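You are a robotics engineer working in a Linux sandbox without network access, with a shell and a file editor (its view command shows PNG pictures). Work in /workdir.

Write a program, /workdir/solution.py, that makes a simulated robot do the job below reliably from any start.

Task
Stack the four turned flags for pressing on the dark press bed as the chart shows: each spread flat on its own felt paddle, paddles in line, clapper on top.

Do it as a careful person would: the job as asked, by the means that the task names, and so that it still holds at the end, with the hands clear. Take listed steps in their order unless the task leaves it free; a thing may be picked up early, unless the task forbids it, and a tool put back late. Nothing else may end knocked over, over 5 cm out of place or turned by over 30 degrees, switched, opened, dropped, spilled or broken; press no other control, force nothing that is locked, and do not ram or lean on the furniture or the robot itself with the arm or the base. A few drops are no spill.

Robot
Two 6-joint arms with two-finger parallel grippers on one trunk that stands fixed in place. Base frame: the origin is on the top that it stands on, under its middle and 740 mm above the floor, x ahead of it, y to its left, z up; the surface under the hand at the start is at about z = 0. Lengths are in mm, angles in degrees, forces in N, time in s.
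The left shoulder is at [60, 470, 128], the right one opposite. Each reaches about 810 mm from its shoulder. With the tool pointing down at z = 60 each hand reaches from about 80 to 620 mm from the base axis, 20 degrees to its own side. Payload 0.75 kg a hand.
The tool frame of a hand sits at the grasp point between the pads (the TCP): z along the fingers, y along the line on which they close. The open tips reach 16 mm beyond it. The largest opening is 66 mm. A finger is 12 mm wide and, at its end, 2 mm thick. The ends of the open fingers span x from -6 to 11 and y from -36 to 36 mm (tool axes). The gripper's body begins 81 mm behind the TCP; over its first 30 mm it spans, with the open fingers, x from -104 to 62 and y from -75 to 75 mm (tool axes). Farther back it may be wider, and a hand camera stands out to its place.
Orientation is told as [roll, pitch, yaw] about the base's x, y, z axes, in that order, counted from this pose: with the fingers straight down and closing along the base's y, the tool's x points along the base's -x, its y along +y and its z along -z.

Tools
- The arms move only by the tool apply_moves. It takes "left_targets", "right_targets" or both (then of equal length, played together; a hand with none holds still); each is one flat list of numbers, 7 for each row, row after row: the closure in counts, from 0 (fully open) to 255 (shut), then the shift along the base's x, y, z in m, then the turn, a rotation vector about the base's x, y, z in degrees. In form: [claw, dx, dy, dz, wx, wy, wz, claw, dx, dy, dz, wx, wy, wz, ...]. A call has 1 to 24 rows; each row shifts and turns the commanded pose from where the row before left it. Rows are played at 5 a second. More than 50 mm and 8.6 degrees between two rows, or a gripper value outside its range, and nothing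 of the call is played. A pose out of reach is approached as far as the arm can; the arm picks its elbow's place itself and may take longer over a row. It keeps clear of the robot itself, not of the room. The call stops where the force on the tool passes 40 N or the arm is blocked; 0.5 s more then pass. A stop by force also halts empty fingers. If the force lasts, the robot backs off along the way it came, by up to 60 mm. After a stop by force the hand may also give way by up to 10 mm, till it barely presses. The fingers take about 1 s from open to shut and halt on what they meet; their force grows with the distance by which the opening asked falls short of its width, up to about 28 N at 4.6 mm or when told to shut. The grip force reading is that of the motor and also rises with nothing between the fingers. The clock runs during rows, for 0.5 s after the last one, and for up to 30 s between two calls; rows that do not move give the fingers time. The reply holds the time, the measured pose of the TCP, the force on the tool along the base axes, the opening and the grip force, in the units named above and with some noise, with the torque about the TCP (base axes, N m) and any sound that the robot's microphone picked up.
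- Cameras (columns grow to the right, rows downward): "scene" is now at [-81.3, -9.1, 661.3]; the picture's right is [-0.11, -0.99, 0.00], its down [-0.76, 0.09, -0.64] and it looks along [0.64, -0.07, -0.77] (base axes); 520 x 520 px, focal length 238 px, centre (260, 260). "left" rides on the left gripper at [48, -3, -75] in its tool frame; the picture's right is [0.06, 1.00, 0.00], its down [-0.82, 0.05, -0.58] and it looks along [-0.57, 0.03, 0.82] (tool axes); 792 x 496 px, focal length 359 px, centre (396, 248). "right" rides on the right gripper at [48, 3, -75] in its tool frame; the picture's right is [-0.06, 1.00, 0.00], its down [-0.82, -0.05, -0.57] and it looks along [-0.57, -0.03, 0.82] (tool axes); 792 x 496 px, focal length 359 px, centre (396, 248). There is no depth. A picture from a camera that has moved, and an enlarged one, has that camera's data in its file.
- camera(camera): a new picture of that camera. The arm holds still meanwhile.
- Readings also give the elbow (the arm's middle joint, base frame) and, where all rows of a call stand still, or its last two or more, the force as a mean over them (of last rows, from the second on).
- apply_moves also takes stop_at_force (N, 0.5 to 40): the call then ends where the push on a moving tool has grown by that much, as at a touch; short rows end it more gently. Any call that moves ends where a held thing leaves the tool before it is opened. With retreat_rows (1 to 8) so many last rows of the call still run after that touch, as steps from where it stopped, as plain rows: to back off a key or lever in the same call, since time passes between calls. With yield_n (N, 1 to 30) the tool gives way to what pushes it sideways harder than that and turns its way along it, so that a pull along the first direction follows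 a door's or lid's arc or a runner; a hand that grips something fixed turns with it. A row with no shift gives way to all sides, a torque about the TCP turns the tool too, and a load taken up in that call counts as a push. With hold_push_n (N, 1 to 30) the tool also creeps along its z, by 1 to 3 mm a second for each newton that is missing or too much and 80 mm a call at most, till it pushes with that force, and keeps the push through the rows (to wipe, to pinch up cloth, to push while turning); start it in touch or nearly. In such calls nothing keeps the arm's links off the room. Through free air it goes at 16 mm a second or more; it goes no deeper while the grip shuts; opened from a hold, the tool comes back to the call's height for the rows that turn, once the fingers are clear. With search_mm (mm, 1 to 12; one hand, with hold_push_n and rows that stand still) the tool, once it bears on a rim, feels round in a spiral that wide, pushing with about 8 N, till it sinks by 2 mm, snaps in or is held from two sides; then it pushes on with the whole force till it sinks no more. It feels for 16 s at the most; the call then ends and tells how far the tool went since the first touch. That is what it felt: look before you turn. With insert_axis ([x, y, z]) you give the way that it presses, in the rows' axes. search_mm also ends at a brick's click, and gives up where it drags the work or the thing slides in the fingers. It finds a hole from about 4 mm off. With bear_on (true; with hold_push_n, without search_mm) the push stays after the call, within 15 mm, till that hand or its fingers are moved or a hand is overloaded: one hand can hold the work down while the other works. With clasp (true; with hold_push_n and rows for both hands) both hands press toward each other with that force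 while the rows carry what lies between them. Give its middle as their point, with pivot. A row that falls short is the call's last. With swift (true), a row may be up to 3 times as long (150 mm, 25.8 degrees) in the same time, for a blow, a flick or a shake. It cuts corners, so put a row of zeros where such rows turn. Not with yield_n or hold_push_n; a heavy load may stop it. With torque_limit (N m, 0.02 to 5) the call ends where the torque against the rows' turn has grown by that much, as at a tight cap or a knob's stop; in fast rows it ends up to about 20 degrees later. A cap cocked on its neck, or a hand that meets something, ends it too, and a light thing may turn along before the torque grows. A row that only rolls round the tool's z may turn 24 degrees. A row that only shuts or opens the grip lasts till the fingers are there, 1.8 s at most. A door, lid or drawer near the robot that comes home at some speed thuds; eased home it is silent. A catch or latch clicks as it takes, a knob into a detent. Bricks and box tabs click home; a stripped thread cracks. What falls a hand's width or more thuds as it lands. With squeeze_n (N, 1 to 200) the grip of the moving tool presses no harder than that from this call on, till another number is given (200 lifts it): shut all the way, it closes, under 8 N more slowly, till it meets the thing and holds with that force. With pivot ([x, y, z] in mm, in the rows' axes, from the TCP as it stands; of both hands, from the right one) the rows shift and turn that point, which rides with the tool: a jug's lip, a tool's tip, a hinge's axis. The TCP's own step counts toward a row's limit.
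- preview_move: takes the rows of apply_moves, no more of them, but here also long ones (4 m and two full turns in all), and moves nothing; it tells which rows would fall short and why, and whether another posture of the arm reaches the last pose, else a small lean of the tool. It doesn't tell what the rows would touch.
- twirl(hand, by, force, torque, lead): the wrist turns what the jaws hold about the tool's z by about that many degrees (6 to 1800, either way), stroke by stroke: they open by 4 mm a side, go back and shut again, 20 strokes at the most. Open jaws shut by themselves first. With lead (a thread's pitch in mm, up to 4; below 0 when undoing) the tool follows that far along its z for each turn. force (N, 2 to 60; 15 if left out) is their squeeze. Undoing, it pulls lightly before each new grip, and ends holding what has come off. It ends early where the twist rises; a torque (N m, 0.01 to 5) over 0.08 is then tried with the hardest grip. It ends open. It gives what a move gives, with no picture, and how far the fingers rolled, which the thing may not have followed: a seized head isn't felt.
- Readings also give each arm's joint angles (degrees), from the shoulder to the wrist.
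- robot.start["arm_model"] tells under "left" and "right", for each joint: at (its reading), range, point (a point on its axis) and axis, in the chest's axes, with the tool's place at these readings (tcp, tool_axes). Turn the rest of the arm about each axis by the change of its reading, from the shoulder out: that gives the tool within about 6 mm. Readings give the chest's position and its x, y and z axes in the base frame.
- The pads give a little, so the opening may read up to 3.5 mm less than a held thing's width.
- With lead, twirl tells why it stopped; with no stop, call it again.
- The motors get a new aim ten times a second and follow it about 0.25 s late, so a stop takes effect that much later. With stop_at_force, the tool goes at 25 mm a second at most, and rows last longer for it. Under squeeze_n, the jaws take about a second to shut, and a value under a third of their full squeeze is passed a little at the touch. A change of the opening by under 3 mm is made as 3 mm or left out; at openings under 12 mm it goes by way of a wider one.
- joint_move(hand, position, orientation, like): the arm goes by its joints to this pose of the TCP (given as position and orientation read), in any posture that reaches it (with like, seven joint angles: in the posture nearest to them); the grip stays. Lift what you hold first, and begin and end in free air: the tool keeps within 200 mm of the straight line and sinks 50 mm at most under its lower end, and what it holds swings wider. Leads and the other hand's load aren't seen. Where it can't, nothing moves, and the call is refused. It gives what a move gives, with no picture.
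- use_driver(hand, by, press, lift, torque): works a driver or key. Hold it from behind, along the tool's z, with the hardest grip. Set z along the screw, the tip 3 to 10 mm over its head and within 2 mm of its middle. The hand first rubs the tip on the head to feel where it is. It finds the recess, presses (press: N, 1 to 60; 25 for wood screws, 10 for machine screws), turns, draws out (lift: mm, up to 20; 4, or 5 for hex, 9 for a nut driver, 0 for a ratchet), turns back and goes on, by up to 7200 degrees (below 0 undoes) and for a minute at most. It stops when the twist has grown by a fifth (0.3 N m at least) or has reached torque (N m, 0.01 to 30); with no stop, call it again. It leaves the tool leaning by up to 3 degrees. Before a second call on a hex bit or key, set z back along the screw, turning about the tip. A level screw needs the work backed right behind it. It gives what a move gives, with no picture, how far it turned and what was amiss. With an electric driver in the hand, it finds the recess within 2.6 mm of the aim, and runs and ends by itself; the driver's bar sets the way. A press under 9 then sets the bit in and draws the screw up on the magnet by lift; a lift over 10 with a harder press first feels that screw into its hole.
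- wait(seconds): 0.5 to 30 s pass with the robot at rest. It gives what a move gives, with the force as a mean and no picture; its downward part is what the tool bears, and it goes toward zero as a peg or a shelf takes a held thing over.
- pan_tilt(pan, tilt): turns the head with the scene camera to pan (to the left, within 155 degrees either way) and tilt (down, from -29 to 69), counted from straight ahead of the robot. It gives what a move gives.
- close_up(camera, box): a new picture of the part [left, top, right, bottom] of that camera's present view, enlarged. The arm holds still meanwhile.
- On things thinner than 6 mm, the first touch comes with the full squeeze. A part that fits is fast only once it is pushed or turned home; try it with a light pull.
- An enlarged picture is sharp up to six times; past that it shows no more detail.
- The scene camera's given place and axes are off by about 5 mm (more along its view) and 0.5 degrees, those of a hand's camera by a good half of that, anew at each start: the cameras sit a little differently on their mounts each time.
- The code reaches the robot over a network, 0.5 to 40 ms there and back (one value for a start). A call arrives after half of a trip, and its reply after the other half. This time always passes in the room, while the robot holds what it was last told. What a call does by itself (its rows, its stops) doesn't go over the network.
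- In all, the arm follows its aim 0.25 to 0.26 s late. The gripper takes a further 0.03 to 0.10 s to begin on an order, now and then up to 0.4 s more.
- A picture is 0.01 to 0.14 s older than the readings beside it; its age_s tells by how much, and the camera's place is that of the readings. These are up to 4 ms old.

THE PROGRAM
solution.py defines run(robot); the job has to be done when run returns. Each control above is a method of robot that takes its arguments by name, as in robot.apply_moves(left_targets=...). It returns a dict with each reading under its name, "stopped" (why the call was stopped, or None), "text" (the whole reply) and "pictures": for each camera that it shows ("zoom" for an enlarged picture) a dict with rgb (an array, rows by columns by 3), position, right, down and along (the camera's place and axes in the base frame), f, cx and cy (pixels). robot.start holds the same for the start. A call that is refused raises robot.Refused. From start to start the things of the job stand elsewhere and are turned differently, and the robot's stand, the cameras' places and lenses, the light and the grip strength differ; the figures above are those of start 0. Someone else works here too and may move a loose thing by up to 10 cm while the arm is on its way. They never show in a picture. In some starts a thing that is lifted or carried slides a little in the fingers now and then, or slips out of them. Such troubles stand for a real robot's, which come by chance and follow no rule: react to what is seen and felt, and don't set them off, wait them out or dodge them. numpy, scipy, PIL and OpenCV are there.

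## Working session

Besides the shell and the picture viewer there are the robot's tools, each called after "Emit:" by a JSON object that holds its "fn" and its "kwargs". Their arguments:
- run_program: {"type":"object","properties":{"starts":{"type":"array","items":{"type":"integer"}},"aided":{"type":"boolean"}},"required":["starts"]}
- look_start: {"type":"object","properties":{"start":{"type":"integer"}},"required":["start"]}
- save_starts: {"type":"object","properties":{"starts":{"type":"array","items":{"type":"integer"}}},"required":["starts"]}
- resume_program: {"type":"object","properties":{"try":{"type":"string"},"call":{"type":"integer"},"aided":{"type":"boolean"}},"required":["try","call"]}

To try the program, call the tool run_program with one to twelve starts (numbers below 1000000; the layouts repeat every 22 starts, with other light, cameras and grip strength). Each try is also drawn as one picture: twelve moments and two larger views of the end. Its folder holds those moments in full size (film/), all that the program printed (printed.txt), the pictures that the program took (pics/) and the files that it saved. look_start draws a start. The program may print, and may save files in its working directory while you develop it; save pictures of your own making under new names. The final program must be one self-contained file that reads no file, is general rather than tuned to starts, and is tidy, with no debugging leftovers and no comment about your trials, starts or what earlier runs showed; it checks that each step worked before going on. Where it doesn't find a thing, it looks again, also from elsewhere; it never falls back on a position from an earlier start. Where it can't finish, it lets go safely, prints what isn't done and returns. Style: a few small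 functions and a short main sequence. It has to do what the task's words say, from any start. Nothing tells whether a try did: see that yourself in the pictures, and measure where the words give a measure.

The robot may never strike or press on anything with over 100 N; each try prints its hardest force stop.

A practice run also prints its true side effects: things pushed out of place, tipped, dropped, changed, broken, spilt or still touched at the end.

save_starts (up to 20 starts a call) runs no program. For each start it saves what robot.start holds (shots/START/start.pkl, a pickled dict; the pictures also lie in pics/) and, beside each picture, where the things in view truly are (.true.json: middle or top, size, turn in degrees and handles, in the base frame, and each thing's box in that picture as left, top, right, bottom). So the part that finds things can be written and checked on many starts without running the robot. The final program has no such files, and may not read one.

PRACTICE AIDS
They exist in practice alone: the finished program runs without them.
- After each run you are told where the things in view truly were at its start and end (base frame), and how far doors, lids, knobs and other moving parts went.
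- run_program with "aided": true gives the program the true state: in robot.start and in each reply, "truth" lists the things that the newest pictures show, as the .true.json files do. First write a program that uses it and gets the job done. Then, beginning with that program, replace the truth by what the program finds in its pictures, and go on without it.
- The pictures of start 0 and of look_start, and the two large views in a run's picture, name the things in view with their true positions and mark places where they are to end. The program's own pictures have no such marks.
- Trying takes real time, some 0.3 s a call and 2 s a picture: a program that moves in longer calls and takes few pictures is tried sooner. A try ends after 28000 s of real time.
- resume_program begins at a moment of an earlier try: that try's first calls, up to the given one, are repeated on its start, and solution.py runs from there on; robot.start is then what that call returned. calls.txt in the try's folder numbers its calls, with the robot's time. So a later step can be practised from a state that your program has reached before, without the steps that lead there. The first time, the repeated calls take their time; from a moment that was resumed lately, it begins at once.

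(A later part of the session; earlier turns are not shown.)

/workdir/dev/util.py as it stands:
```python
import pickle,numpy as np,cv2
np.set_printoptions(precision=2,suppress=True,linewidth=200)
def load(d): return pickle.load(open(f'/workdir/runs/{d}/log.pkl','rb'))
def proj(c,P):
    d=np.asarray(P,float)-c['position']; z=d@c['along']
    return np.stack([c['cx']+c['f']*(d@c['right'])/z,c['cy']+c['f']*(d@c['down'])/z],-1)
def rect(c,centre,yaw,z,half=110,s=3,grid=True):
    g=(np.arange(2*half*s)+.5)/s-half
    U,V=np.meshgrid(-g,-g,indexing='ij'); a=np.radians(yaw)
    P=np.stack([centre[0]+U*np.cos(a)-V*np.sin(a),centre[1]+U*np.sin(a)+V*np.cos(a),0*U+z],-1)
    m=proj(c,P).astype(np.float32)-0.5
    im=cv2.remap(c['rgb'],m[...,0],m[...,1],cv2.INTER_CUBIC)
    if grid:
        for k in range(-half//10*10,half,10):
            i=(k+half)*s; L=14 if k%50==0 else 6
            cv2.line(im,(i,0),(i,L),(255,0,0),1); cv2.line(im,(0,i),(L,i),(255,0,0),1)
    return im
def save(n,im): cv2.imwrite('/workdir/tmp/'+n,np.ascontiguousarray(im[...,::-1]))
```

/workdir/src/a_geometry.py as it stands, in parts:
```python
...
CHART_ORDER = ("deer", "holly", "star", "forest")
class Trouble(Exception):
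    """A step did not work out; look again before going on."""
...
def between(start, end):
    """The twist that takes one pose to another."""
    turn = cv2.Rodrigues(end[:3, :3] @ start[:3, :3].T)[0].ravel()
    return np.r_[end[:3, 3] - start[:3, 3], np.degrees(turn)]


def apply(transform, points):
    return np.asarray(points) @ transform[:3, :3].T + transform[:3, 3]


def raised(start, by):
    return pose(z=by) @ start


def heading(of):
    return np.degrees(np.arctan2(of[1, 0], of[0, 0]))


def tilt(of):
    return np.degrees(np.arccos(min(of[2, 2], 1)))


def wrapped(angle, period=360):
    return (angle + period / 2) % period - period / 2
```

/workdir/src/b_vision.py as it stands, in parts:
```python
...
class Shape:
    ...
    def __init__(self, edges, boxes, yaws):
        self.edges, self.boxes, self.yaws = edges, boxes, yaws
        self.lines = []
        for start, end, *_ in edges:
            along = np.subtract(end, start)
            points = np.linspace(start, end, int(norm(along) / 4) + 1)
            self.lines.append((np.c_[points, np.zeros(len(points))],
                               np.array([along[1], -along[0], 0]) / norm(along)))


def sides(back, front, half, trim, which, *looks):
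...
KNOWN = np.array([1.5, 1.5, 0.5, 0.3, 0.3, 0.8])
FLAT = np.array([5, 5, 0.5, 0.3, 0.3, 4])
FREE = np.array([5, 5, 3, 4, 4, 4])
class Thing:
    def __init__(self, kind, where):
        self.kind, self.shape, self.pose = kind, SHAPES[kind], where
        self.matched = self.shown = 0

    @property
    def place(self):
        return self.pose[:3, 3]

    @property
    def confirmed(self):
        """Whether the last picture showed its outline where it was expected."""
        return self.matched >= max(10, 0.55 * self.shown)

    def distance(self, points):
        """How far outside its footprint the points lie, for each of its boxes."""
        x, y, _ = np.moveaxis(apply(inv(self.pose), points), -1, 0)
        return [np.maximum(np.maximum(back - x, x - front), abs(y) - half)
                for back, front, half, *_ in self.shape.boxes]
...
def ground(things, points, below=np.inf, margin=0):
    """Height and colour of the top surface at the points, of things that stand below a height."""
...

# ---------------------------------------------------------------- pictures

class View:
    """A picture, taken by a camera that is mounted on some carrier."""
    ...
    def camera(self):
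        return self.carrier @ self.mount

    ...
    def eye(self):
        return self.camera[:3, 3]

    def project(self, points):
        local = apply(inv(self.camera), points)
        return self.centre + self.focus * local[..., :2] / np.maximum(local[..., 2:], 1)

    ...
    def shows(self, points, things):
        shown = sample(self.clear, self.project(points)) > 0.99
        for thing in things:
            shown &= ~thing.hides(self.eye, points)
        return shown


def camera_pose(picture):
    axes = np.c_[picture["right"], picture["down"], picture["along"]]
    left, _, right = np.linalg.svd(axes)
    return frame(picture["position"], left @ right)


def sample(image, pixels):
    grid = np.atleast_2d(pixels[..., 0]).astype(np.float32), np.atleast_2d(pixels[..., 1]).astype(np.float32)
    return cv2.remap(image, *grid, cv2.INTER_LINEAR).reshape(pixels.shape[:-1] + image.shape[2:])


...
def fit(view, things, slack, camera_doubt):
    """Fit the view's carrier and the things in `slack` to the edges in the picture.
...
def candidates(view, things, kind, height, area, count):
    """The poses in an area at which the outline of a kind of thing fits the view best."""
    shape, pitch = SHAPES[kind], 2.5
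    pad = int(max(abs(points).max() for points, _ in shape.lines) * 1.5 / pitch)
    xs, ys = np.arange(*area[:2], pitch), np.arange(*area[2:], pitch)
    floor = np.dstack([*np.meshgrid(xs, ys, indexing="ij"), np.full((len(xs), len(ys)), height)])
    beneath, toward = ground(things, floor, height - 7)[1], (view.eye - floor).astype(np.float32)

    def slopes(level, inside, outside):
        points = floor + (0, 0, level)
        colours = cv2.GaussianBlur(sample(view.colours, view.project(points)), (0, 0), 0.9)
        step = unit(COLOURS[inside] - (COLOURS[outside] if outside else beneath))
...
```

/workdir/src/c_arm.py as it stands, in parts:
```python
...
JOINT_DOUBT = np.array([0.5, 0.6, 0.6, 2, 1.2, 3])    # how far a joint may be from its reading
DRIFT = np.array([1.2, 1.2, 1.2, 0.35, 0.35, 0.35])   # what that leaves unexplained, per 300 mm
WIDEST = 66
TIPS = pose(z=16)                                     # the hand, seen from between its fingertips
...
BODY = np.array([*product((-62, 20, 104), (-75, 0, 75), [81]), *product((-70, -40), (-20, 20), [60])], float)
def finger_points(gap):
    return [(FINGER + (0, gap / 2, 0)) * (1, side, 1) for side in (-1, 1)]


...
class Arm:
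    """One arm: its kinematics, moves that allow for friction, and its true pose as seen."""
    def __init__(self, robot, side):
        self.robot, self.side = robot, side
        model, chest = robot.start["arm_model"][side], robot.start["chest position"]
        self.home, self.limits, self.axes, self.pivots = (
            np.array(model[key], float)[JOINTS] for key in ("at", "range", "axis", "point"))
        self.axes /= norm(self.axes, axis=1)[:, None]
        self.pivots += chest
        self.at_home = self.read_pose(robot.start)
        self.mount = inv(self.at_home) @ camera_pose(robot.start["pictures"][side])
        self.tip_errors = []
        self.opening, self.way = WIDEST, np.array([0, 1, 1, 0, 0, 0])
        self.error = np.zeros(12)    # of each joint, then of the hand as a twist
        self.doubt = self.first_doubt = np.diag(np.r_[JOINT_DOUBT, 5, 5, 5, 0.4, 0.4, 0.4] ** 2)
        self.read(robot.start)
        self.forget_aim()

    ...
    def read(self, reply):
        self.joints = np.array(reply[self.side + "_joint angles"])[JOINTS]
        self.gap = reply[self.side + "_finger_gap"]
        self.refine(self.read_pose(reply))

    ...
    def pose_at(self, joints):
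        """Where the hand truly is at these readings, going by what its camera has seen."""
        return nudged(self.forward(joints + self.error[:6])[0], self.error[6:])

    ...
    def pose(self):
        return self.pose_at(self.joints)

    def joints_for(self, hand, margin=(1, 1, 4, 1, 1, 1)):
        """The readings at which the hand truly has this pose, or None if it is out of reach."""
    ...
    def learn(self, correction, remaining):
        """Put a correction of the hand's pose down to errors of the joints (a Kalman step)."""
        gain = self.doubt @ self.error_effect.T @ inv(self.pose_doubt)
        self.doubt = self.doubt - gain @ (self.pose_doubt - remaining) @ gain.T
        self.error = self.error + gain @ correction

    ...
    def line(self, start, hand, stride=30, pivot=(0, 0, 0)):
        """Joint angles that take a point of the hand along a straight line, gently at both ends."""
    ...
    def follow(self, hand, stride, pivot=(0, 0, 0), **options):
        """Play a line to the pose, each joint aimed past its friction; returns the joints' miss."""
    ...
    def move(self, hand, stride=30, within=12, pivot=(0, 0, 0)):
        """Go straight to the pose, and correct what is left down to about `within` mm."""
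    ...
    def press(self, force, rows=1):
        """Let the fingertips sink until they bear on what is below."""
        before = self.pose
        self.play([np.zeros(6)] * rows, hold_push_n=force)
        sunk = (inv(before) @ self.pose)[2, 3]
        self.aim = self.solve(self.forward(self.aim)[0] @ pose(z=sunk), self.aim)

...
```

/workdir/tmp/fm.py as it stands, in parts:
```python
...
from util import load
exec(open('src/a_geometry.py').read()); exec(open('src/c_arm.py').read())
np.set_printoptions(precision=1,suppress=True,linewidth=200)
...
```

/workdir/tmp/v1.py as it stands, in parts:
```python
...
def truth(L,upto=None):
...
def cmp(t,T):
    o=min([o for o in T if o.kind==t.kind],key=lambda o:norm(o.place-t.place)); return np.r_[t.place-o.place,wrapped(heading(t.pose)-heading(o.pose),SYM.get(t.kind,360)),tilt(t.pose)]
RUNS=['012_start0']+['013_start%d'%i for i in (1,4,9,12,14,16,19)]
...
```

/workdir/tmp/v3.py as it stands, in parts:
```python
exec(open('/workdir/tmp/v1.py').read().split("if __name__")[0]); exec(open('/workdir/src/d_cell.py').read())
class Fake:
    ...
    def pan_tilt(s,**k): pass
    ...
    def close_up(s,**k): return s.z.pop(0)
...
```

```bash
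cd /workdir && python3 - <<'E'
s=open('src/b_vision.py').read()
s=s.replace("""np.array([along[1], -along[0], 0]) / norm(along)))
""","""np.array([along[1], -along[0], 0]) / norm(along)))
        self.rim = np.vstack([points for points, _ in self.lines])
""")
s=s.replace("""    @property
    def confirmed(self):""","""    @property
    def rim(self):
        return apply(self.pose, self.shape.rim)

    @property
    def confirmed(self):""")
s=s.replace("pad = int(max(abs(points).max() for points, _ in shape.lines) * 1.5 / pitch)","pad = int(abs(shape.rim).max() * 1.5 / pitch)")
open('src/b_vision.py','w').write(s)
s=open('src/c_arm.py').read()
s=s.replace("DRIFT = np.array([1.2, 1.2, 1.2, 0.35, 0.35, 0.35])   #","DRIFT = np.array([3, 3, 2.5, 0.35, 0.35, 0.35])       #")
s=s.replace("""        self.tip_errors = []
""","""        self.tip_errors = []
        self.load = self.grip = self.origin = None    # what it holds, the hand's pose on that, where that lay
""")
open('src/c_arm.py','w').write(s)
E
cat > src/d_cell.py <<'E'
# ---------------------------------------------------------------- knowing where things are

WORK_AREA = (90, 530, -640, 600)    # least and greatest x, least and greatest y
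STEADY = np.eye(6) * 0.01           # the doubt about a camera that has been fitted
SCENE_DOUBT = np.diag([4, 4, 6, 0.5, 0.5, 0.3]) ** 2
HOVER = 75
OTHER_TURNS = {"paddle": (0, 180), "clapper": (0, 90)}
# A flag's print: its two hues against the table's, and the spread of its brightness.
PRINTS = dict(deer=(-0.07, -0.1, 0.4), holly=(0.75, 1.5, 0.08), star=(-0.27, -0.16, 0.04), forest=(-0.25, -0.28, 0.64))
# Hand poses from which to look for what the scene camera doesn't show.
LOOKOUTS = [("right", pose(370, -500, 130, 90)), ("right", pose(260, -500, 130, 90)), ("right", pose(200, -330, 220)),
            ("right", pose(200, -60, 220)), ("left", pose(200, 170, 220)), ("left", pose(220, 400, 220))]


def print_of(view, flag, things):
    """Which flag the print inside this outline belongs to, if any."""
    inner = apply(flag.pose, np.vstack([flag.shape.rim * part for part in (0.3, 0.5, 0.6, 0.7, 0.8, 0.85)]))
    outer = apply(flag.pose, np.vstack([points + 4 * normal for points, normal in flag.shape.lines]))
    inner, outer = (points[view.shows(points + (0, 0, 1), things)] for points in (inner, outer))
    if min(len(inner), len(outer)) < 6:
        return None
    table = np.median(sample(view.colours, view.project(outer)) - ground(things, outer, flag.place[2] - 7)[1], 0)
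    colours = sample(view.colours, view.project(inner)) - table
    seen = (*np.median(colours, 0)[:2], np.ptp(np.percentile(colours[:, 2], (20, 90))))
    return min(PRINTS, key=lambda name: norm(np.subtract(PRINTS[name], seen)))


def levelled(thing, things, eye, limit):
    """The thing's pose, laid flat on what is below it if it is well supported and tilts less than the limit."""
    heights = ground(things, apply(thing.pose, [*product((-8, 8), (-8, 8), [0])]), thing.place[2] - 3)[0]
    if not thing.shape.boxes or np.ptp(heights) > 1 or tilt(thing.pose) > limit or abs(thing.place[2] - heights[0]) > 8:
        return thing.pose
    ray = thing.place - eye
    return pose(*thing.place + ray * (heights[0] - thing.place[2]) / ray[2], heading(thing.pose))


def find(view, things, kind, height, area=WORK_AREA, count=1, camera_doubt=STEADY):
    """Up to `count` things of a kind that the view shows in the area, at about this height."""
    found, carrier = [], view.carrier
    for start in candidates(view, things, kind, height, area, count + 2):
        tries = [Thing(kind, start @ pose(yaw=turn)) for turn in OTHER_TURNS.get(kind, [0])]
        for thing in tries:
            slack = FLAT if kind in (*CHART_ORDER, "board") else FREE
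            thing.pose = fit(view, things + found + [thing], {thing: slack}, camera_doubt)[2][thing]
            view.carrier = carrier
        thing = max(tries, key=lambda one: 3 * one.matched - one.shown)
        taken = any(norm(other.place - thing.place) < 45 for other in things + found if other.kind == kind)
        if thing.confirmed and not taken and (kind not in PRINTS or print_of(view, thing, things) == kind):
            thing.pose = levelled(thing, things, view.eye, 4)
            found.append(thing)
    return sorted(found, key=lambda one: 2 * one.shown - 3 * one.matched)[:count]


def around(place, radius):
    return place[0] - radius, place[0] + radius, place[1] - radius, place[1] + radius


def usual_slack(thing):
    return KNOWN if tilt(thing.pose) < 0.8 else FREE / 2


class Cell:
    """The robot, and what it knows of the things in front of it."""

    def __init__(self, robot):
        self.robot, self.right, self.left = robot, Arm(robot, "right"), Arm(robot, "left")
        self.board = self.bed = self.scene_camera = self.tiles = None
        self.stack = []    # what has been put on the bed for good, lowest first
        self.loose = []
        self.bed_pushed = 0

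    @property
    def things(self):
        return [thing for thing in (self.board, self.bed) if thing] + self.stack + self.loose

    def besides(self, thing):
        return [other for other in self.things if other is not thing]

    @property
    def top(self):
        """The uppermost rigid part of the stack."""
        return [thing for thing in (self.bed, *self.stack) if thing.shape.boxes][-1]

    def overview(self):
        """The work area as the scene camera sees it, joined from three enlarged pictures."""
        if self.tiles is None:
            self.robot.pan_tilt(pan=0, tilt=58)
            picture = self.robot.camera(camera="scene")["pictures"]["scene"]
            self.scene_camera = camera_pose(picture)
            pixels = View(picture, self.scene_camera, np.eye(4)).project([*product((140, 530), (-610, 590), [0])])
            size = int(max(np.ptp(pixels, axis=0) / (3, 1))) + 1
            left, top = ((pixels.min(0) + pixels.max(0)) / 2 - (1.5 * size, size / 2)).astype(int).tolist()
            self.tiles = [[left + k * size, top, left + (k + 1) * size, top + size] for k in range(3)]
        tiles = [self.robot.close_up(camera="scene", box=box)["pictures"]["zoom"] for box in self.tiles]
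        rgb = tiles[0]["rgb"] * 1.0
        for tile in tiles[1:]:
            rgb = np.hstack([rgb, tile["rgb"] * np.median((rgb[:, -1] + 1) / (tile["rgb"][:, 0] + 1.0), 0)])
        return View({**tiles[0], "rgb": rgb}, self.scene_camera, np.eye(4))

    def survey(self):
        """Find everything anew with the scene camera."""
        self.park(self.left)
        self.park(self.right)
        view, first, self.loose = self.overview(), self.board is None, []
        if first:
            self.find_board(view)
        self.find_stack(view)
        for kind in ("paddle", "clapper", *CHART_ORDER):
            self.find_loose(view, kind)
        if first:
            slacks = {thing: usual_slack(thing) * (5, 5, 0.5, 0.5, 0.5, 1) for thing in self.things}
            self.adopt(fit(view, self.things, slacks, SCENE_DOUBT)[2])
            self.scene_camera = view.carrier

    def find_board(self, view):
        """Find the board, and by its known size correct the scene camera's given pose."""
        for board in find(view, [], "board", 0, camera_doubt=SCENE_DOUBT):
            board.pose = fit(view, [board], {board: FLAT * (3, 3, 0.2, 0.1, 0.1, 1)}, SCENE_DOUBT)[2][board]
            self.board = board
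        if self.board is None:
            raise Trouble("the board is not to be seen")

    def find_stack(self, view):
        """Find the bed, carry the stack along if the bed has moved, and strike off what is not on it."""
        beds = find(view, [self.board], "bed", 12)
        if not beds:
            raise Trouble("the press bed is not to be seen")
        now, self.bed = beds[0].pose, self.bed or beds[0]
        now = now @ pose(yaw=90 * round(wrapped(heading(self.bed.pose) - heading(now)) / 90))
        for thing in self.stack:
            thing.pose = now @ inv(self.bed.pose) @ thing.pose
        self.bed.pose = now
        while self.stack:
            last = self.stack[-1]
            seen = fit(view, self.things, {last: FLAT}, STEADY)[2][last]
            if last.confirmed and norm(between(last.pose, seen)) < 6:
                break
            self.stack.pop()

    def find_loose(self, view, kind, area=WORK_AREA):
        """Find what is missing of a kind: on the table, on the board, or on the stack."""
        on_top = self.top.place[2] + self.top.shape.boxes[0][3] - 2 * (kind in PRINTS)
        for height, where in ((0, area),) * (kind in PRINTS) + ((12, area), (on_top, around(self.bed.place, 130))):
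            missing = (4 if kind == "paddle" else 1) - sum(thing.kind == kind for thing in self.things)
            self.loose += find(view, self.things, kind, height, where, missing) if missing else []

    def nearest(self, kind, place):
        """The loose thing of a kind that is nearest to a place; the hands look for it if none is known."""
        for side, lookout in (*LOOKOUTS, (None, None)):
            if known := [thing for thing in self.loose if thing.kind == kind]:
                return min(known, key=lambda thing: norm(thing.place - place))
            if side:
                self.travel(arm := getattr(self, side), lookout)
                self.find_loose(self.look(arm), kind, around(apply(lookout, (100, 0, 0)), 220))
        raise Trouble(f"no {kind} is to be seen")

    def adopt(self, poses):
        """Take over fitted poses; what lay flat keeps its height."""
        for thing, seen in poses.items():
            if thing.confirmed:
                thing.pose = seen if tilt(thing.pose) > 0.8 else pose(*seen[:2, 3], thing.place[2], heading(seen))

    def look(self, arm, target=None):
        """Take a picture with the hand; correct by it the poses of the arm and of the things near it."""
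        view = arm.view()
        slacks = {thing: usual_slack(thing) for thing in self.things}
        if target:
            slacks[target] = FREE if target.shape.boxes else FLAT
        for doubt in (arm.doubt, arm.doubt + arm.first_doubt / 4, arm.doubt + arm.first_doubt):
            arm.doubt, view.carrier = doubt, arm.pose
            correction, remaining, poses = fit(view, self.things, slacks, arm.pose_doubt)
            others = self.besides(target)
            if sum(thing.matched for thing in others) >= 0.45 * sum(thing.shown for thing in others) - 10:
                break
        else:
            raise Trouble(f"the {arm.side} hand's picture doesn't show things where they were")
        arm.learn(correction, remaining)
        self.adopt({thing: poses[thing] for thing in others[1:] if norm(thing.place - arm.pose[:3, 3]) < 220})
        if target and target.confirmed:
            target.pose = poses[target]
        return view

    def locate(self, arm, thing):
        """Bring a thing's pose up to date with the hand's camera; returns how far it changed."""
        before, others = thing.pose, self.besides(thing)
        view = self.look(arm, thing)
        if not thing.confirmed:
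            found = find(view, others, thing.kind, thing.place[2], around(thing.place, 125))
            if not found:
                raise Trouble(f"the {thing.kind} is not where it was")
            thing.pose = found[0].pose
        thing.pose = levelled(thing, others, view.eye, 2.5)
        return norm(between(before, thing.pose))

    def height_along(self, start, end, width, but=None):
        """The highest thing within some width of a straight way."""
        return ground(self.besides(but), np.linspace(start[:3, 3], end[:3, 3], 30), margin=width)[0].max()

    def travel(self, arm, hand):
        """Take the empty hand to a pose, over whatever stands on the way and with the other arm clear."""
        if hand[1, 3] * arm.pivots[1, 1] < 400 * 470:
            self.park(self.left if arm is self.right else self.right)
        here = arm.pose
        if norm(between(here, hand)[[0, 1, 5]]) > 20:
            safe = self.height_along(here, hand, 70) + 45
            for end in (here, hand):
                if end[2, 3] < safe - 5:
                    arm.move(raised(end, safe - end[2, 3]))
        arm.move(hand)

    def park(self, arm):
        rest = pose(300, np.sign(arm.pivots[1, 1]) * 450, 300)
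        if norm(between(arm.pose, rest)) > 40:
            self.travel(arm, rest)

    def approach(self, arm, thing, grip):
        """Bring the open hand close over a grip on the thing; False if the thing turns out to have moved."""
        for height, allowed in ((HOVER, 20), (25, 8)):
            self.travel(arm, raised(thing.pose @ grip, height))
            arm.fingers(WIDEST)
            if self.locate(arm, thing) > allowed:
                return False
        return True


E
cat > src/e_task.py <<'E'
# ---------------------------------------------------------------- choosing how to take things

HOLDS = {"paddle": (-82, 2, 30), "clapper": (0, 36, 26)}   # the fingertips' x and z on it, its width there
PINCH = 22                                                 # the opening that gathers a fold of a flag
PINCHES = [pose(8, yaw=turn) @ TIPS for turn in (90, -90)]
COMFORT = (5, 5, 26, 5, 5, 4)                              # how far plans stay from the joints' limits
POSTS = ((60, 470, 60), (60, -470, 60), (0, 10, 40))       # the robot's own columns: x, y, radius
MOST_PUSH = 42                                             # the bed has to stay within 50 of its place


def in_room(cell, points):
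    """Whether the points stay off the wall, the chart and the robot's own columns."""
    x, y, z = apply(inv(cell.board.pose), points).T
    return (y.max() < 530 and (x - z / 5).max() < 185
            and all(norm(points[:, :2] - post[:2], axis=1).min() > post[2] for post in POSTS))


def hand_points(gap):
    fingers = np.array(finger_points(gap))
    return np.vstack([*(2 * fingers[:, None] + fingers[:, :, None]).reshape(2, -1, 3) / 3, BODY])


def has_room(cell, thing, hand, gap):
    """Whether the hand, at work on a thing, touches nothing else."""
    points = apply(hand, hand_points(gap))
    return in_room(cell, points) and (points[:, 2] > ground(cell.besides(thing), points, margin=4)[0] - 3).all()


def fits(cell, thing, where, margin):
    """Whether the thing, put there, would keep a margin to the others."""
    there = Thing(thing.kind, where)
    return all(np.min(one.distance(other.rim), initial=99) > margin
               for neighbour in cell.besides(thing)[1:] for one, other in ((there, neighbour), (neighbour, there)))


def effort(cell, arm, thing, start, grip, goal):
    """How awkward it is for an arm to take a thing by this grip from start to goal; inf if it can't."""
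    gap = HOLDS[thing.kind][2] + 24 if thing.kind in HOLDS else PINCH
    hands = [raised(where @ grip, height) for where in (start, goal) for height in (0, HOVER)]
    joints = [arm.joints_for(hand, COMFORT) for hand in hands]
    if any(one is None for one in joints) or not all(has_room(cell, thing, hand, gap) for hand in hands[::2]):
        return np.inf
    path = arm.line(joints[1], hands[3], pivot=inv(grip)[:3, 3])
    points = np.vstack([BODY, apply(inv(grip), thing.shape.rim)])
    if path is None or not all(in_room(cell, apply(arm.pose_at(one), points)) for one in path):
        return np.inf
    return len(path) + tilt(grip) - grip[0, 0]


def best_way(cell, arm, thing, start, goals):
    """The easiest grip and goal for an arm, or None."""
    x, z, _ = HOLDS[thing.kind]
    for lean in (0, 12, 24, 35):
        ways = [(pose(x, 0, z, turn, pitch) @ TIPS, goal) for turn in (0, 180) for pitch in {lean, -lean} for goal in goals]
        efforts = [effort(cell, arm, thing, start, *way) for way in ways]
        if min(efforts) < np.inf:
            return ways[np.argmin(efforts)]
    return None


def plan_move(cell, thing, goals):
    """Arm, grip and goal: straight onto the stack, or else to a free place that the right arm reaches."""
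    if way := best_way(cell, cell.right, thing, thing.pose, goals):
        return cell.right, *way
    spots = product(range(200, 400, 20), range(-100, 101, 20), (0, 90, -90, 180))
    for x, y, yaw in sorted(spots, key=lambda spot: np.hypot(spot[0] - 60, 470 + abs(spot[1])) + abs(spot[2]) / 3):
        spot = pose(x, y, 12, yaw) @ pose(-HOLDS[thing.kind][0])
        if cell.board.distance(spot[:3, 3])[0] < -50 and fits(cell, thing, spot, 15):
            for arm in (cell.left, cell.right):
                way = best_way(cell, arm, thing, thing.pose, [spot])
                if way and best_way(cell, cell.right, thing, spot, goals):
                    return arm, *way
    raise Trouble(f"no hand can take the {thing.kind}")


# ---------------------------------------------------------------- handling

def take_hold(arm, thing, least_gap, most_gap):
    if not least_gap < arm.gap < most_gap:
        raise Trouble(f"the fingers didn't get hold of the {thing.kind}")
    arm.load, arm.origin, arm.grip = thing, thing.pose, inv(thing.pose) @ arm.pose


def check_load(cell, arm):
    """See how the load sits in the fingers, and where the hand is."""
    thing = arm.load
    thing.pose = arm.pose @ inv(arm.grip)
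    cell.look(arm, thing)
    if arm.gap < 2 or thing.kind in HOLDS and not thing.confirmed:
        raise Trouble(f"the {thing.kind} has slipped in the fingers")
    if thing.kind in HOLDS:
        arm.grip = inv(thing.pose) @ arm.pose


def carry(cell, arm, goal, clearance):
    """Take the load over a goal, no higher than it has to be."""
    start = arm.pose @ inv(arm.grip)
    height = max(cell.height_along(start, goal, 110, arm.load), start[2, 3]) + clearance
    arm.move(raised(arm.pose, height - start[2, 3]), 15)
    check_load(cell, arm)
    arm.move(raised(goal, height - goal[2, 3]) @ arm.grip, 20, pivot=inv(arm.grip)[:3, 3])


def let_go(arm):
    """Open the fingers a little, rise, and open them fully."""
    arm.fingers(HOLDS[arm.load.kind][2] + 20 if arm.load and arm.load.kind in HOLDS else max(PINCH, arm.opening))
    arm.load = None
    arm.move(raised(arm.pose, 60), 15)
    arm.fingers(WIDEST)


def move_rigid(cell, arm, thing, grip, goal):
    """Pick up a paddle or the clapper and set it down at a goal, given as a function."""
    width = HOLDS[thing.kind][2]
    if not cell.approach(arm, thing, grip):
        return
    arm.fingers(width + 24)
    arm.move(thing.pose @ grip, 10, within=2)
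    arm.fingers(0)
    take_hold(arm, thing, width - 5, width + 5)
    carry(cell, arm, goal(), 20)
    for height in (10, 0.5):
        check_load(cell, arm)
        arm.move(raised(goal(), height) @ arm.grip, 8, within=1.5)
    thing.pose = goal()
    let_go(arm)
    cell.locate(arm, thing)


def move_flag(cell, arm, flag, grip, goal):
    """Pinch up a fold of a flag, and lay the flag down with its tip trailing."""
    if not cell.approach(arm, flag, grip):
        return
    arm.fingers(PINCH)
    arm.move(raised(flag.pose @ grip, 3), 10, within=1)
    arm.press(5, 5)
    arm.opening = 0
    arm.press(5, 6)
    take_hold(arm, flag, 2, 9)
    carry(cell, arm, goal() @ pose(-55), 65)
    check_load(cell, arm)
    arm.move(goal() @ pose(-8, z=8) @ arm.grip, 8, within=3)
    check_load(cell, arm)
    arm.move(raised(goal(), 1) @ arm.grip, 5, within=1)
    arm.press(3, 4)
    flag.pose = goal()
    let_go(arm)
    cell.locate(arm, flag)


def slide_flag(cell, arm, flag, grip, goal):
    """Slide a flag to a goal under the shut fingertips."""
    if not cell.approach(arm, flag, grip):
        return
    arm.fingers(0)
    arm.move(raised(flag.pose @ grip, 3), 10, within=2)
    arm.press(3, 4)
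    arm.follow(goal @ inv(flag.pose) @ arm.pose, 6, hold_push_n=3)
    flag.pose = goal
    let_go(arm)
    cell.locate(arm, flag)


def free_flag(cell, flag):
    """Slide a flag that can't be pinched where it lies to the nearest place where it can."""
    arm, points = cell.right, flag.shape.rim[::3] * 0.7
    points = points[np.argsort(-cell.bed.distance(apply(flag.pose, points))[0])]
    grips = [pose(*point, turn) @ TIPS for point in points[:3] for turn in range(0, 360, 30)]
    flags = [other.rim for other in cell.loose if other is not flag]
    for distance, angle in product(range(20, 101, 10), range(0, 360, 15)):
        goal = pose(*apply(pose(yaw=angle), (distance, 0, 0))) @ flag.pose
        rim = apply(goal, flag.shape.rim)
        apart = all(norm(rim[:, None] - other, axis=2).min() > 8 for other in flags)
        if apart and np.ptp(ground(cell.things, rim, margin=12)[0]) < 1 and has_room(cell, flag, goal @ PINCHES[0], PINCH + 20):
            for grip in grips:
                if effort(cell, arm, flag, flag.pose, grip, goal) < np.inf:
                    return slide_flag(cell, arm, flag, grip, goal)
    raise Trouble(f"the {flag.kind} flag can't be got at")


def shift_bed(cell):
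    """Push the bed a little farther onto the board if it might tip, or if it lies over flags."""
    arm, bed = cell.right, cell.bed
    free = [flag for flag in cell.loose if flag.kind in PRINTS and has_room(cell, flag, flag.pose @ PINCHES[0], PINCH)]
    if len(free) == 4 and cell.board.distance(bed.place)[0] < -30:
        return
    inward = cell.board.place - bed.place
    turn = max(range(0, 360, 90), key=lambda yaw: (bed.pose @ pose(yaw=yaw))[:3, 0] @ inward)
    push = 0
    while push + cell.bed_pushed < MOST_PUSH and fits(cell, bed, bed.pose @ pose(yaw=turn) @ pose(push + 2), 2):
        push += 2
    if push < 10:
        return
    if not cell.approach(arm, bed, pose(yaw=turn) @ pose(-120, z=8) @ TIPS):
        raise Trouble("the bed has moved")
    start = bed.pose
    side = pose(*bed.place[:2], 20, heading(bed.pose) + turn) @ pose(-95 - 8) @ TIPS
    arm.move(side @ pose(-15), 10, within=2)
    cell.bed_pushed += push
    arm.move(side @ pose(push), 6, within=4)
    arm.move(side @ pose(push - 15), 10)
    let_go(arm)
    cell.survey()
    if norm(bed.place - start[:3, 3]) < push / 2:
        cell.bed_pushed -= push / 2
        raise Trouble("the bed didn't give way")


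# ---------------------------------------------------------------- the job

LAYERS = [kind for flag in CHART_ORDER for kind in ("paddle", flag)] + ["clapper"]


def seat(cell, kind, turn=0):
    """Where the next layer belongs: flags in the middle of the felt, the rest in line with what is below."""
    offset = pose(9, z=24) if cell.top is cell.bed else pose(16.7, z=10.7) if kind in PRINTS else pose(z=13)
    return cell.top.pose @ offset @ pose(yaw=turn)


def seated(cell, thing):
    """Whether the thing lies flat and in line on the stack."""
    turns = (0, 180) if thing.kind == "clapper" else (0,)
    errors = [between(np.eye(4), inv(seat(cell, thing.kind, turn)) @ thing.pose) for turn in turns]
    allowed = (8, 3, 4, 3, 3, 4) if thing.kind in PRINTS else (4, 3, 3, 2.5, 2.5, 2.5)
    return any((abs(error) < allowed).all() for error in errors)


def add_layer(cell, kind):
    """Bring the next thing onto the stack, until a look shows that it sits there."""
    thing = cell.nearest(kind, seat(cell, kind)[:3, 3])
    for _ in range(6):
        if seated(cell, thing):
            cell.loose.remove(thing)
            cell.stack.append(thing)
            return
        if kind in PRINTS:
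            efforts = [effort(cell, cell.right, thing, thing.pose, grip, seat(cell, kind)) for grip in PINCHES]
            if min(efforts) == np.inf:
                free_flag(cell, thing)
            else:
                move_flag(cell, cell.right, thing, PINCHES[np.argmin(efforts)], lambda: seat(cell, kind))
        else:
            goals = [seat(cell, kind, turn) for turn in ((0, 180) if kind == "clapper" else (0,))]
            arm, grip, goal = plan_move(cell, thing, goals)
            below = cell.top if any(goal is one for one in goals) else cell.board
            offset = inv(below.pose) @ goal
            move_rigid(cell, arm, thing, grip, lambda: below.pose @ offset)
    raise Trouble(f"the {kind} doesn't come to sit on the stack")


def make_safe(cell, arm):
    """Put back what the hand still holds, and lift the hand clear."""
    try:
        if arm.load and arm.gap > 2:
            height = cell.height_along(arm.pose, arm.origin, 150, arm.load) + 25
            for where in (arm.pose @ inv(arm.grip), arm.origin):
                arm.move(raised(where, height - where[2, 3]) @ arm.grip, 20, pivot=inv(arm.grip)[:3, 3])
            arm.move(raised(arm.origin, 1) @ arm.grip, 8, within=3)
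    except Trouble as trouble:
        print("While putting back:", trouble)
    if arm.pose[2, 3] < 220:
        let_go(arm)


def run(robot):
    cell = Cell(robot)
    for _ in range(14):
        try:
            for arm in (cell.left, cell.right):
                make_safe(cell, arm)
            cell.survey()
            if len(cell.stack) == len(LAYERS):
                print("The stack is complete.")
                return
            if not cell.stack:
                shift_bed(cell)
            for kind in LAYERS[len(cell.stack):]:
                add_layer(cell, kind)
        except (Trouble, robot.Refused) as trouble:
            print("Looking again:", trouble)
    print("Not stacked:", ", ".join(LAYERS[len(cell.stack):]))
E
python3 tmp/v3.py 2>&1 | cut -c1-150 | grep -v '^   [rl] '
```

```text
012_start0 5.0s [-8.9  3.6  0.   0.1  0. ] 11
    bed [ 2.9 -0.2 -1.7 -0.4  1.9] 166 172
    paddle [ 2.1  0.3  0.  -0.1  0. ] 179 180
    paddle [2.4 0.8 0.  0.  0. ] 176 180
    star [-133.8  798.    12.  -160.2    0. ] 26 33
013_start1 5.0s [-1.2  3.1  0.  -0.3  0. ] 10
013_start4 4.5s [-7.2  0.7 -0.   0.4  0. ] 11
    paddle [ 1.6 -1.5  3.2 -1.1  8.1] 179 180
    paddle [ 2.1  1.2  0.  -0.1  0. ] 160 180
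    star [  61.6  799.     0.  -159.9    0. ] 1 1
013_start9 5.1s [ 3.8 -1.2  0.  -0.   0. ] 11
    paddle [ 2.9  0.5  0.  -0.   0. ] 161 180
    paddle [ 3.   1.5  0.  -0.2  0. ] 174 180
    deer [-3.7  0.3 -0.  -0.1  0. ] 65 68
    star [-2.3 -0.6  0.   0.2  0. ] 66 68
    forest [-2.1  0.8 -0.  -0.9  0. ] 57 68
013_start12 4.8s [-4.2  7.5  0.   0.7  0. ] 11
    paddle [ 2.2  1.2  0.  -0.1  0. ] 169 180
    paddle [2.1 2.  0.  0.  0. ] 166 180
    clapper [-129.  -152.8    0.     6.     0. ] 42 42
013_start14 4.3s [-0.8 -5.2 -0.  -0.1  0. ] 11
    paddle [ 1.9 -0.3  1.3 -0.2  4.8] 166 171
013_start16 4.4s [ 2.6 -4.  -0.   0.   0. ] 11
    paddle [ 2.8  0.8  0.  -0.1  0. ] 160 180
    paddle [1.  0.9 1.4 0.1 4.5] 159 180
    paddle [ 1.5  0.3 -1.  -0.3  8. ] 154 180
    holly [ 2.6 -1.  -0.  -0.1  0. ] 61 66
    star [-173.5   31.     0.   177.1    0. ] 36 63
    forest [ 2.1 -2.4 -0.  -0.6  0. ] 52 68
013_start19 4.5s [ 0.9  0.6 -0.  -0.2  0. ] 11
    holly [ 2.2 -0.9 -0.   0.   0. ] 47 59
    star [  10.3    5.3   -0.  -110.2    0. ] 29 29
```

```bash
cd /workdir && cat > tmp/v4.py <<'E'
exec(open('/workdir/tmp/v3.py').read().split("if __name__")[0])
np.set_printoptions(precision=2)
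src=open('/workdir/src/d_cell.py').read()
src=src[src.index('def print_of'):src.index('def levelled')].replace("    return min(PRINTS","    print('     ',flag.kind,cmp(flag,T)[[0,1,3]].round(),flag.matched,flag.shown,np.array(seen),np.median(colours,0)[2].round(2),'%.2f'%norm(np.subtract(PRINTS[flag.kind], seen))) if flag.kind=='star' or norm(cmp(flag,T)[:2])>15 or norm(np.subtract(PRINTS[flag.kind], seen))>.15 else 0\n    return min(PRINTS")
exec(src)
for run in RUNS:
    L=load(run); T=truth(L); T+=[Thing('star',pose(388,-344))] if run.endswith('t1') else []; rb=Fake(L); cell=Cell(rb); print(run); cell.survey()
    if run.endswith('12'):
        rb=Fake(L); v=Cell(rb).overview(); v.carrier=cell.scene_camera
        C=[t for t in T if t.kind=='clapper'][0]; O=[t for t in cell.things if t.kind!='clapper']
        print([p[:2,3] for p in candidates(v,O,'clapper',12,WORK_AREA,3)]); print(between(C.pose,fit(v,O+[C],{C:FREE},STEADY)[2][C]),C.matched,C.shown)
E
python3 tmp/v4.py
```

```text
Traceback (most recent call last):
  File "/workdir/tmp/v4.py", line 1, in <module>
    exec(open('/workdir/tmp/v3.py').read().split("if __name__")[0])
    ~~~~^^^^^^^^^^^^^^^^^^^^^^^^^^^^^^^^^^^^^^^^^^^^^^^^^^^^^^^^^^^
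  File "<string>", line 1
    exec(open('/workdir/tmp/v1.py').read().split("
                                                 ^
SyntaxError: unterminated string literal (detected at line 1)
```

```bash
cd /workdir && python3 - <<'E'
a=open('tmp/v1.py').read().split("if __name__")[0]
b=open('tmp/v3.py').read().split("\n",1)[1].split("if __name__")[0]
open('tmp/common.py','w').write(a+"exec(open('/workdir/src/d_cell.py').read()); exec(open('/workdir/src/e_task.py').read())\n"+b)
s=open('tmp/v4.py').read().split("\n",1)[1]; open('tmp/v4.py','w').write("exec(open('/workdir/tmp/common.py').read())\n"+s)
E
python3 tmp/v4.py
```

```text
012_start0
      deer [-143.  -11.  -18.] 58 68 [-0.29 -0.32  0.63] -0.37 0.38
      holly [ 233.  256. -111.] 25 32 [0.28 0.15 0.12] -0.05 1.43
      star [-143. -123.  -18.] 42 68 [-0.29 -0.33  0.63] -0.29 0.61
      star [-146. -114.  -18.] 41 68 [-0.29 -0.3   0.62] -0.24 0.60
      star [-138.  802. -160.] 25 30 [-0.63 -0.41  0.02] 0.04 0.44
      forest [126.  17.  17.] 67 68 [-0.12 -0.11  0.37] -0.16 0.34
013_start1
      deer [-138.  -11.  -18.] 57 68 [-0.29 -0.34  0.63] -0.38 0.40
      deer [-196. -169.  -21.] 20 28 [-0.59 -0.8   0.04] -0.21 0.94
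      star [-138. -123.  -19.] 38 68 [-0.3  -0.33  0.63] -0.35 0.62
      star [-142. -115.  -18.] 41 68 [-0.29 -0.31  0.62] -0.27 0.60
      forest [131.  16.  17.] 67 68 [-0.11 -0.11  0.37] -0.16 0.35
      forest [ -62. -156.   -4.] 18 27 [-0.59 -0.79  0.04] -0.21 0.86
013_start4
      deer [-140.  -19.  -17.] 57 68 [-0.28 -0.31  0.63] -0.34 0.37
      deer [  58.  911. -160.] 25 27 [-0.68 -0.44  0.01] 0.12 0.80
      holly [ 241.  305. -108.] 25 30 [0.28 0.16 0.07] -0.12 1.42
      star [-140. -131.  -18.] 39 68 [-0.29 -0.33  0.63] -0.34 0.61
      star [  57.  800. -160.] 25 27 [-0.68 -0.44  0.01] 0.12 0.50
      star [-162.   35.  178.] 23 40 [-0.58 -1.08  0.06] 0.35 0.97
      forest [129.  11.  18.] 67 68 [-0.13 -0.11  0.37] -0.16 0.34
      forest [ 193.  925. -142.] 25 27 [-0.68 -0.44  0.01] 0.12 0.78
013_start9
      deer [-133.  -16.  -18.] 59 68 [-0.31 -0.33  0.63] -0.37 0.40
      star [ 2. -3.  0.] 66 68 [-0.3  -0.22  0.03] 0.11 0.07
      forest [136.  12.  17.] 67 68 [-0.12 -0.11  0.38] -0.16 0.34
      forest [138. 123.  17.] 64 68 [-0.3  -0.22  0.04] 0.11 0.61
013_start12
      deer [-131.   -8.  -17.] 55 68 [-0.28 -0.31  0.63] -0.33 0.37
      deer [-159.  153.  178.] 23 37 [-0.61 -1.13  0.05] 0.33 1.22
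      star [1. 8. 1.] 66 68 [-0.25 -0.16  0.04] 0.13 0.02
      forest [137.  21.  18.] 65 68 [-0.13 -0.11  0.37] -0.17 0.34
      forest [ -24.  167. -165.] 23 37 [-0.61 -1.13  0.05] 0.33 1.09
[array([430., 100.]), array([305. , -47.5]), array([300. ,  77.5])]
[ 7.75  6.57  1.43 -2.89  2.12  1.11] 66 84
013_start14
      deer [-136.  -21.  -18.] 57 68 [-0.28 -0.31  0.63] -0.36 0.38
      star [-1. -7.  0.] 66 68 [-0.27 -0.17  0.03] 0.12 0.01
      star [-135. -133.  -19.] 41 68 [-0.29 -0.32  0.63] -0.3 0.61
      forest [133.   7.  17.] 66 68 [-0.11 -0.11  0.37] -0.16 0.35
      forest [135. 118.  17.] 59 68 [-0.27 -0.17  0.03] 0.12 0.62
013_start16
      deer [-130.  -18.  -18.] 57 68 [-0.29 -0.18  0.57] -0.33 0.29
      star [-128. -131.  -18.] 39 68 [-0.32 -0.2   0.56] -0.25 0.52
      star [-171.   28.  177.] 37 62 [-0.15 -0.2   0.02] 0.04 0.13
      forest [138.   9.  17.] 57 68 [-0.1  -0.08  0.36] -0.16 0.38
013_start19
      deer [-134.  -15.  -18.] 56 68 [-0.29 -0.31  0.62] -0.33 0.37
      deer [-195. -173.  -21.] 19 27 [-0.59 -0.79  0.04] -0.2 0.94
      star [  10.    5. -110.] 30 30 [-0.28 -0.18  0.03] 0.11 0.02
      forest [134.  14.  17.] 65 68 [-0.12 -0.11  0.37] -0.16 0.35
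      forest [ -55. -159.   -4.] 19 28 [-0.58 -0.79  0.04] -0.19 0.86
```

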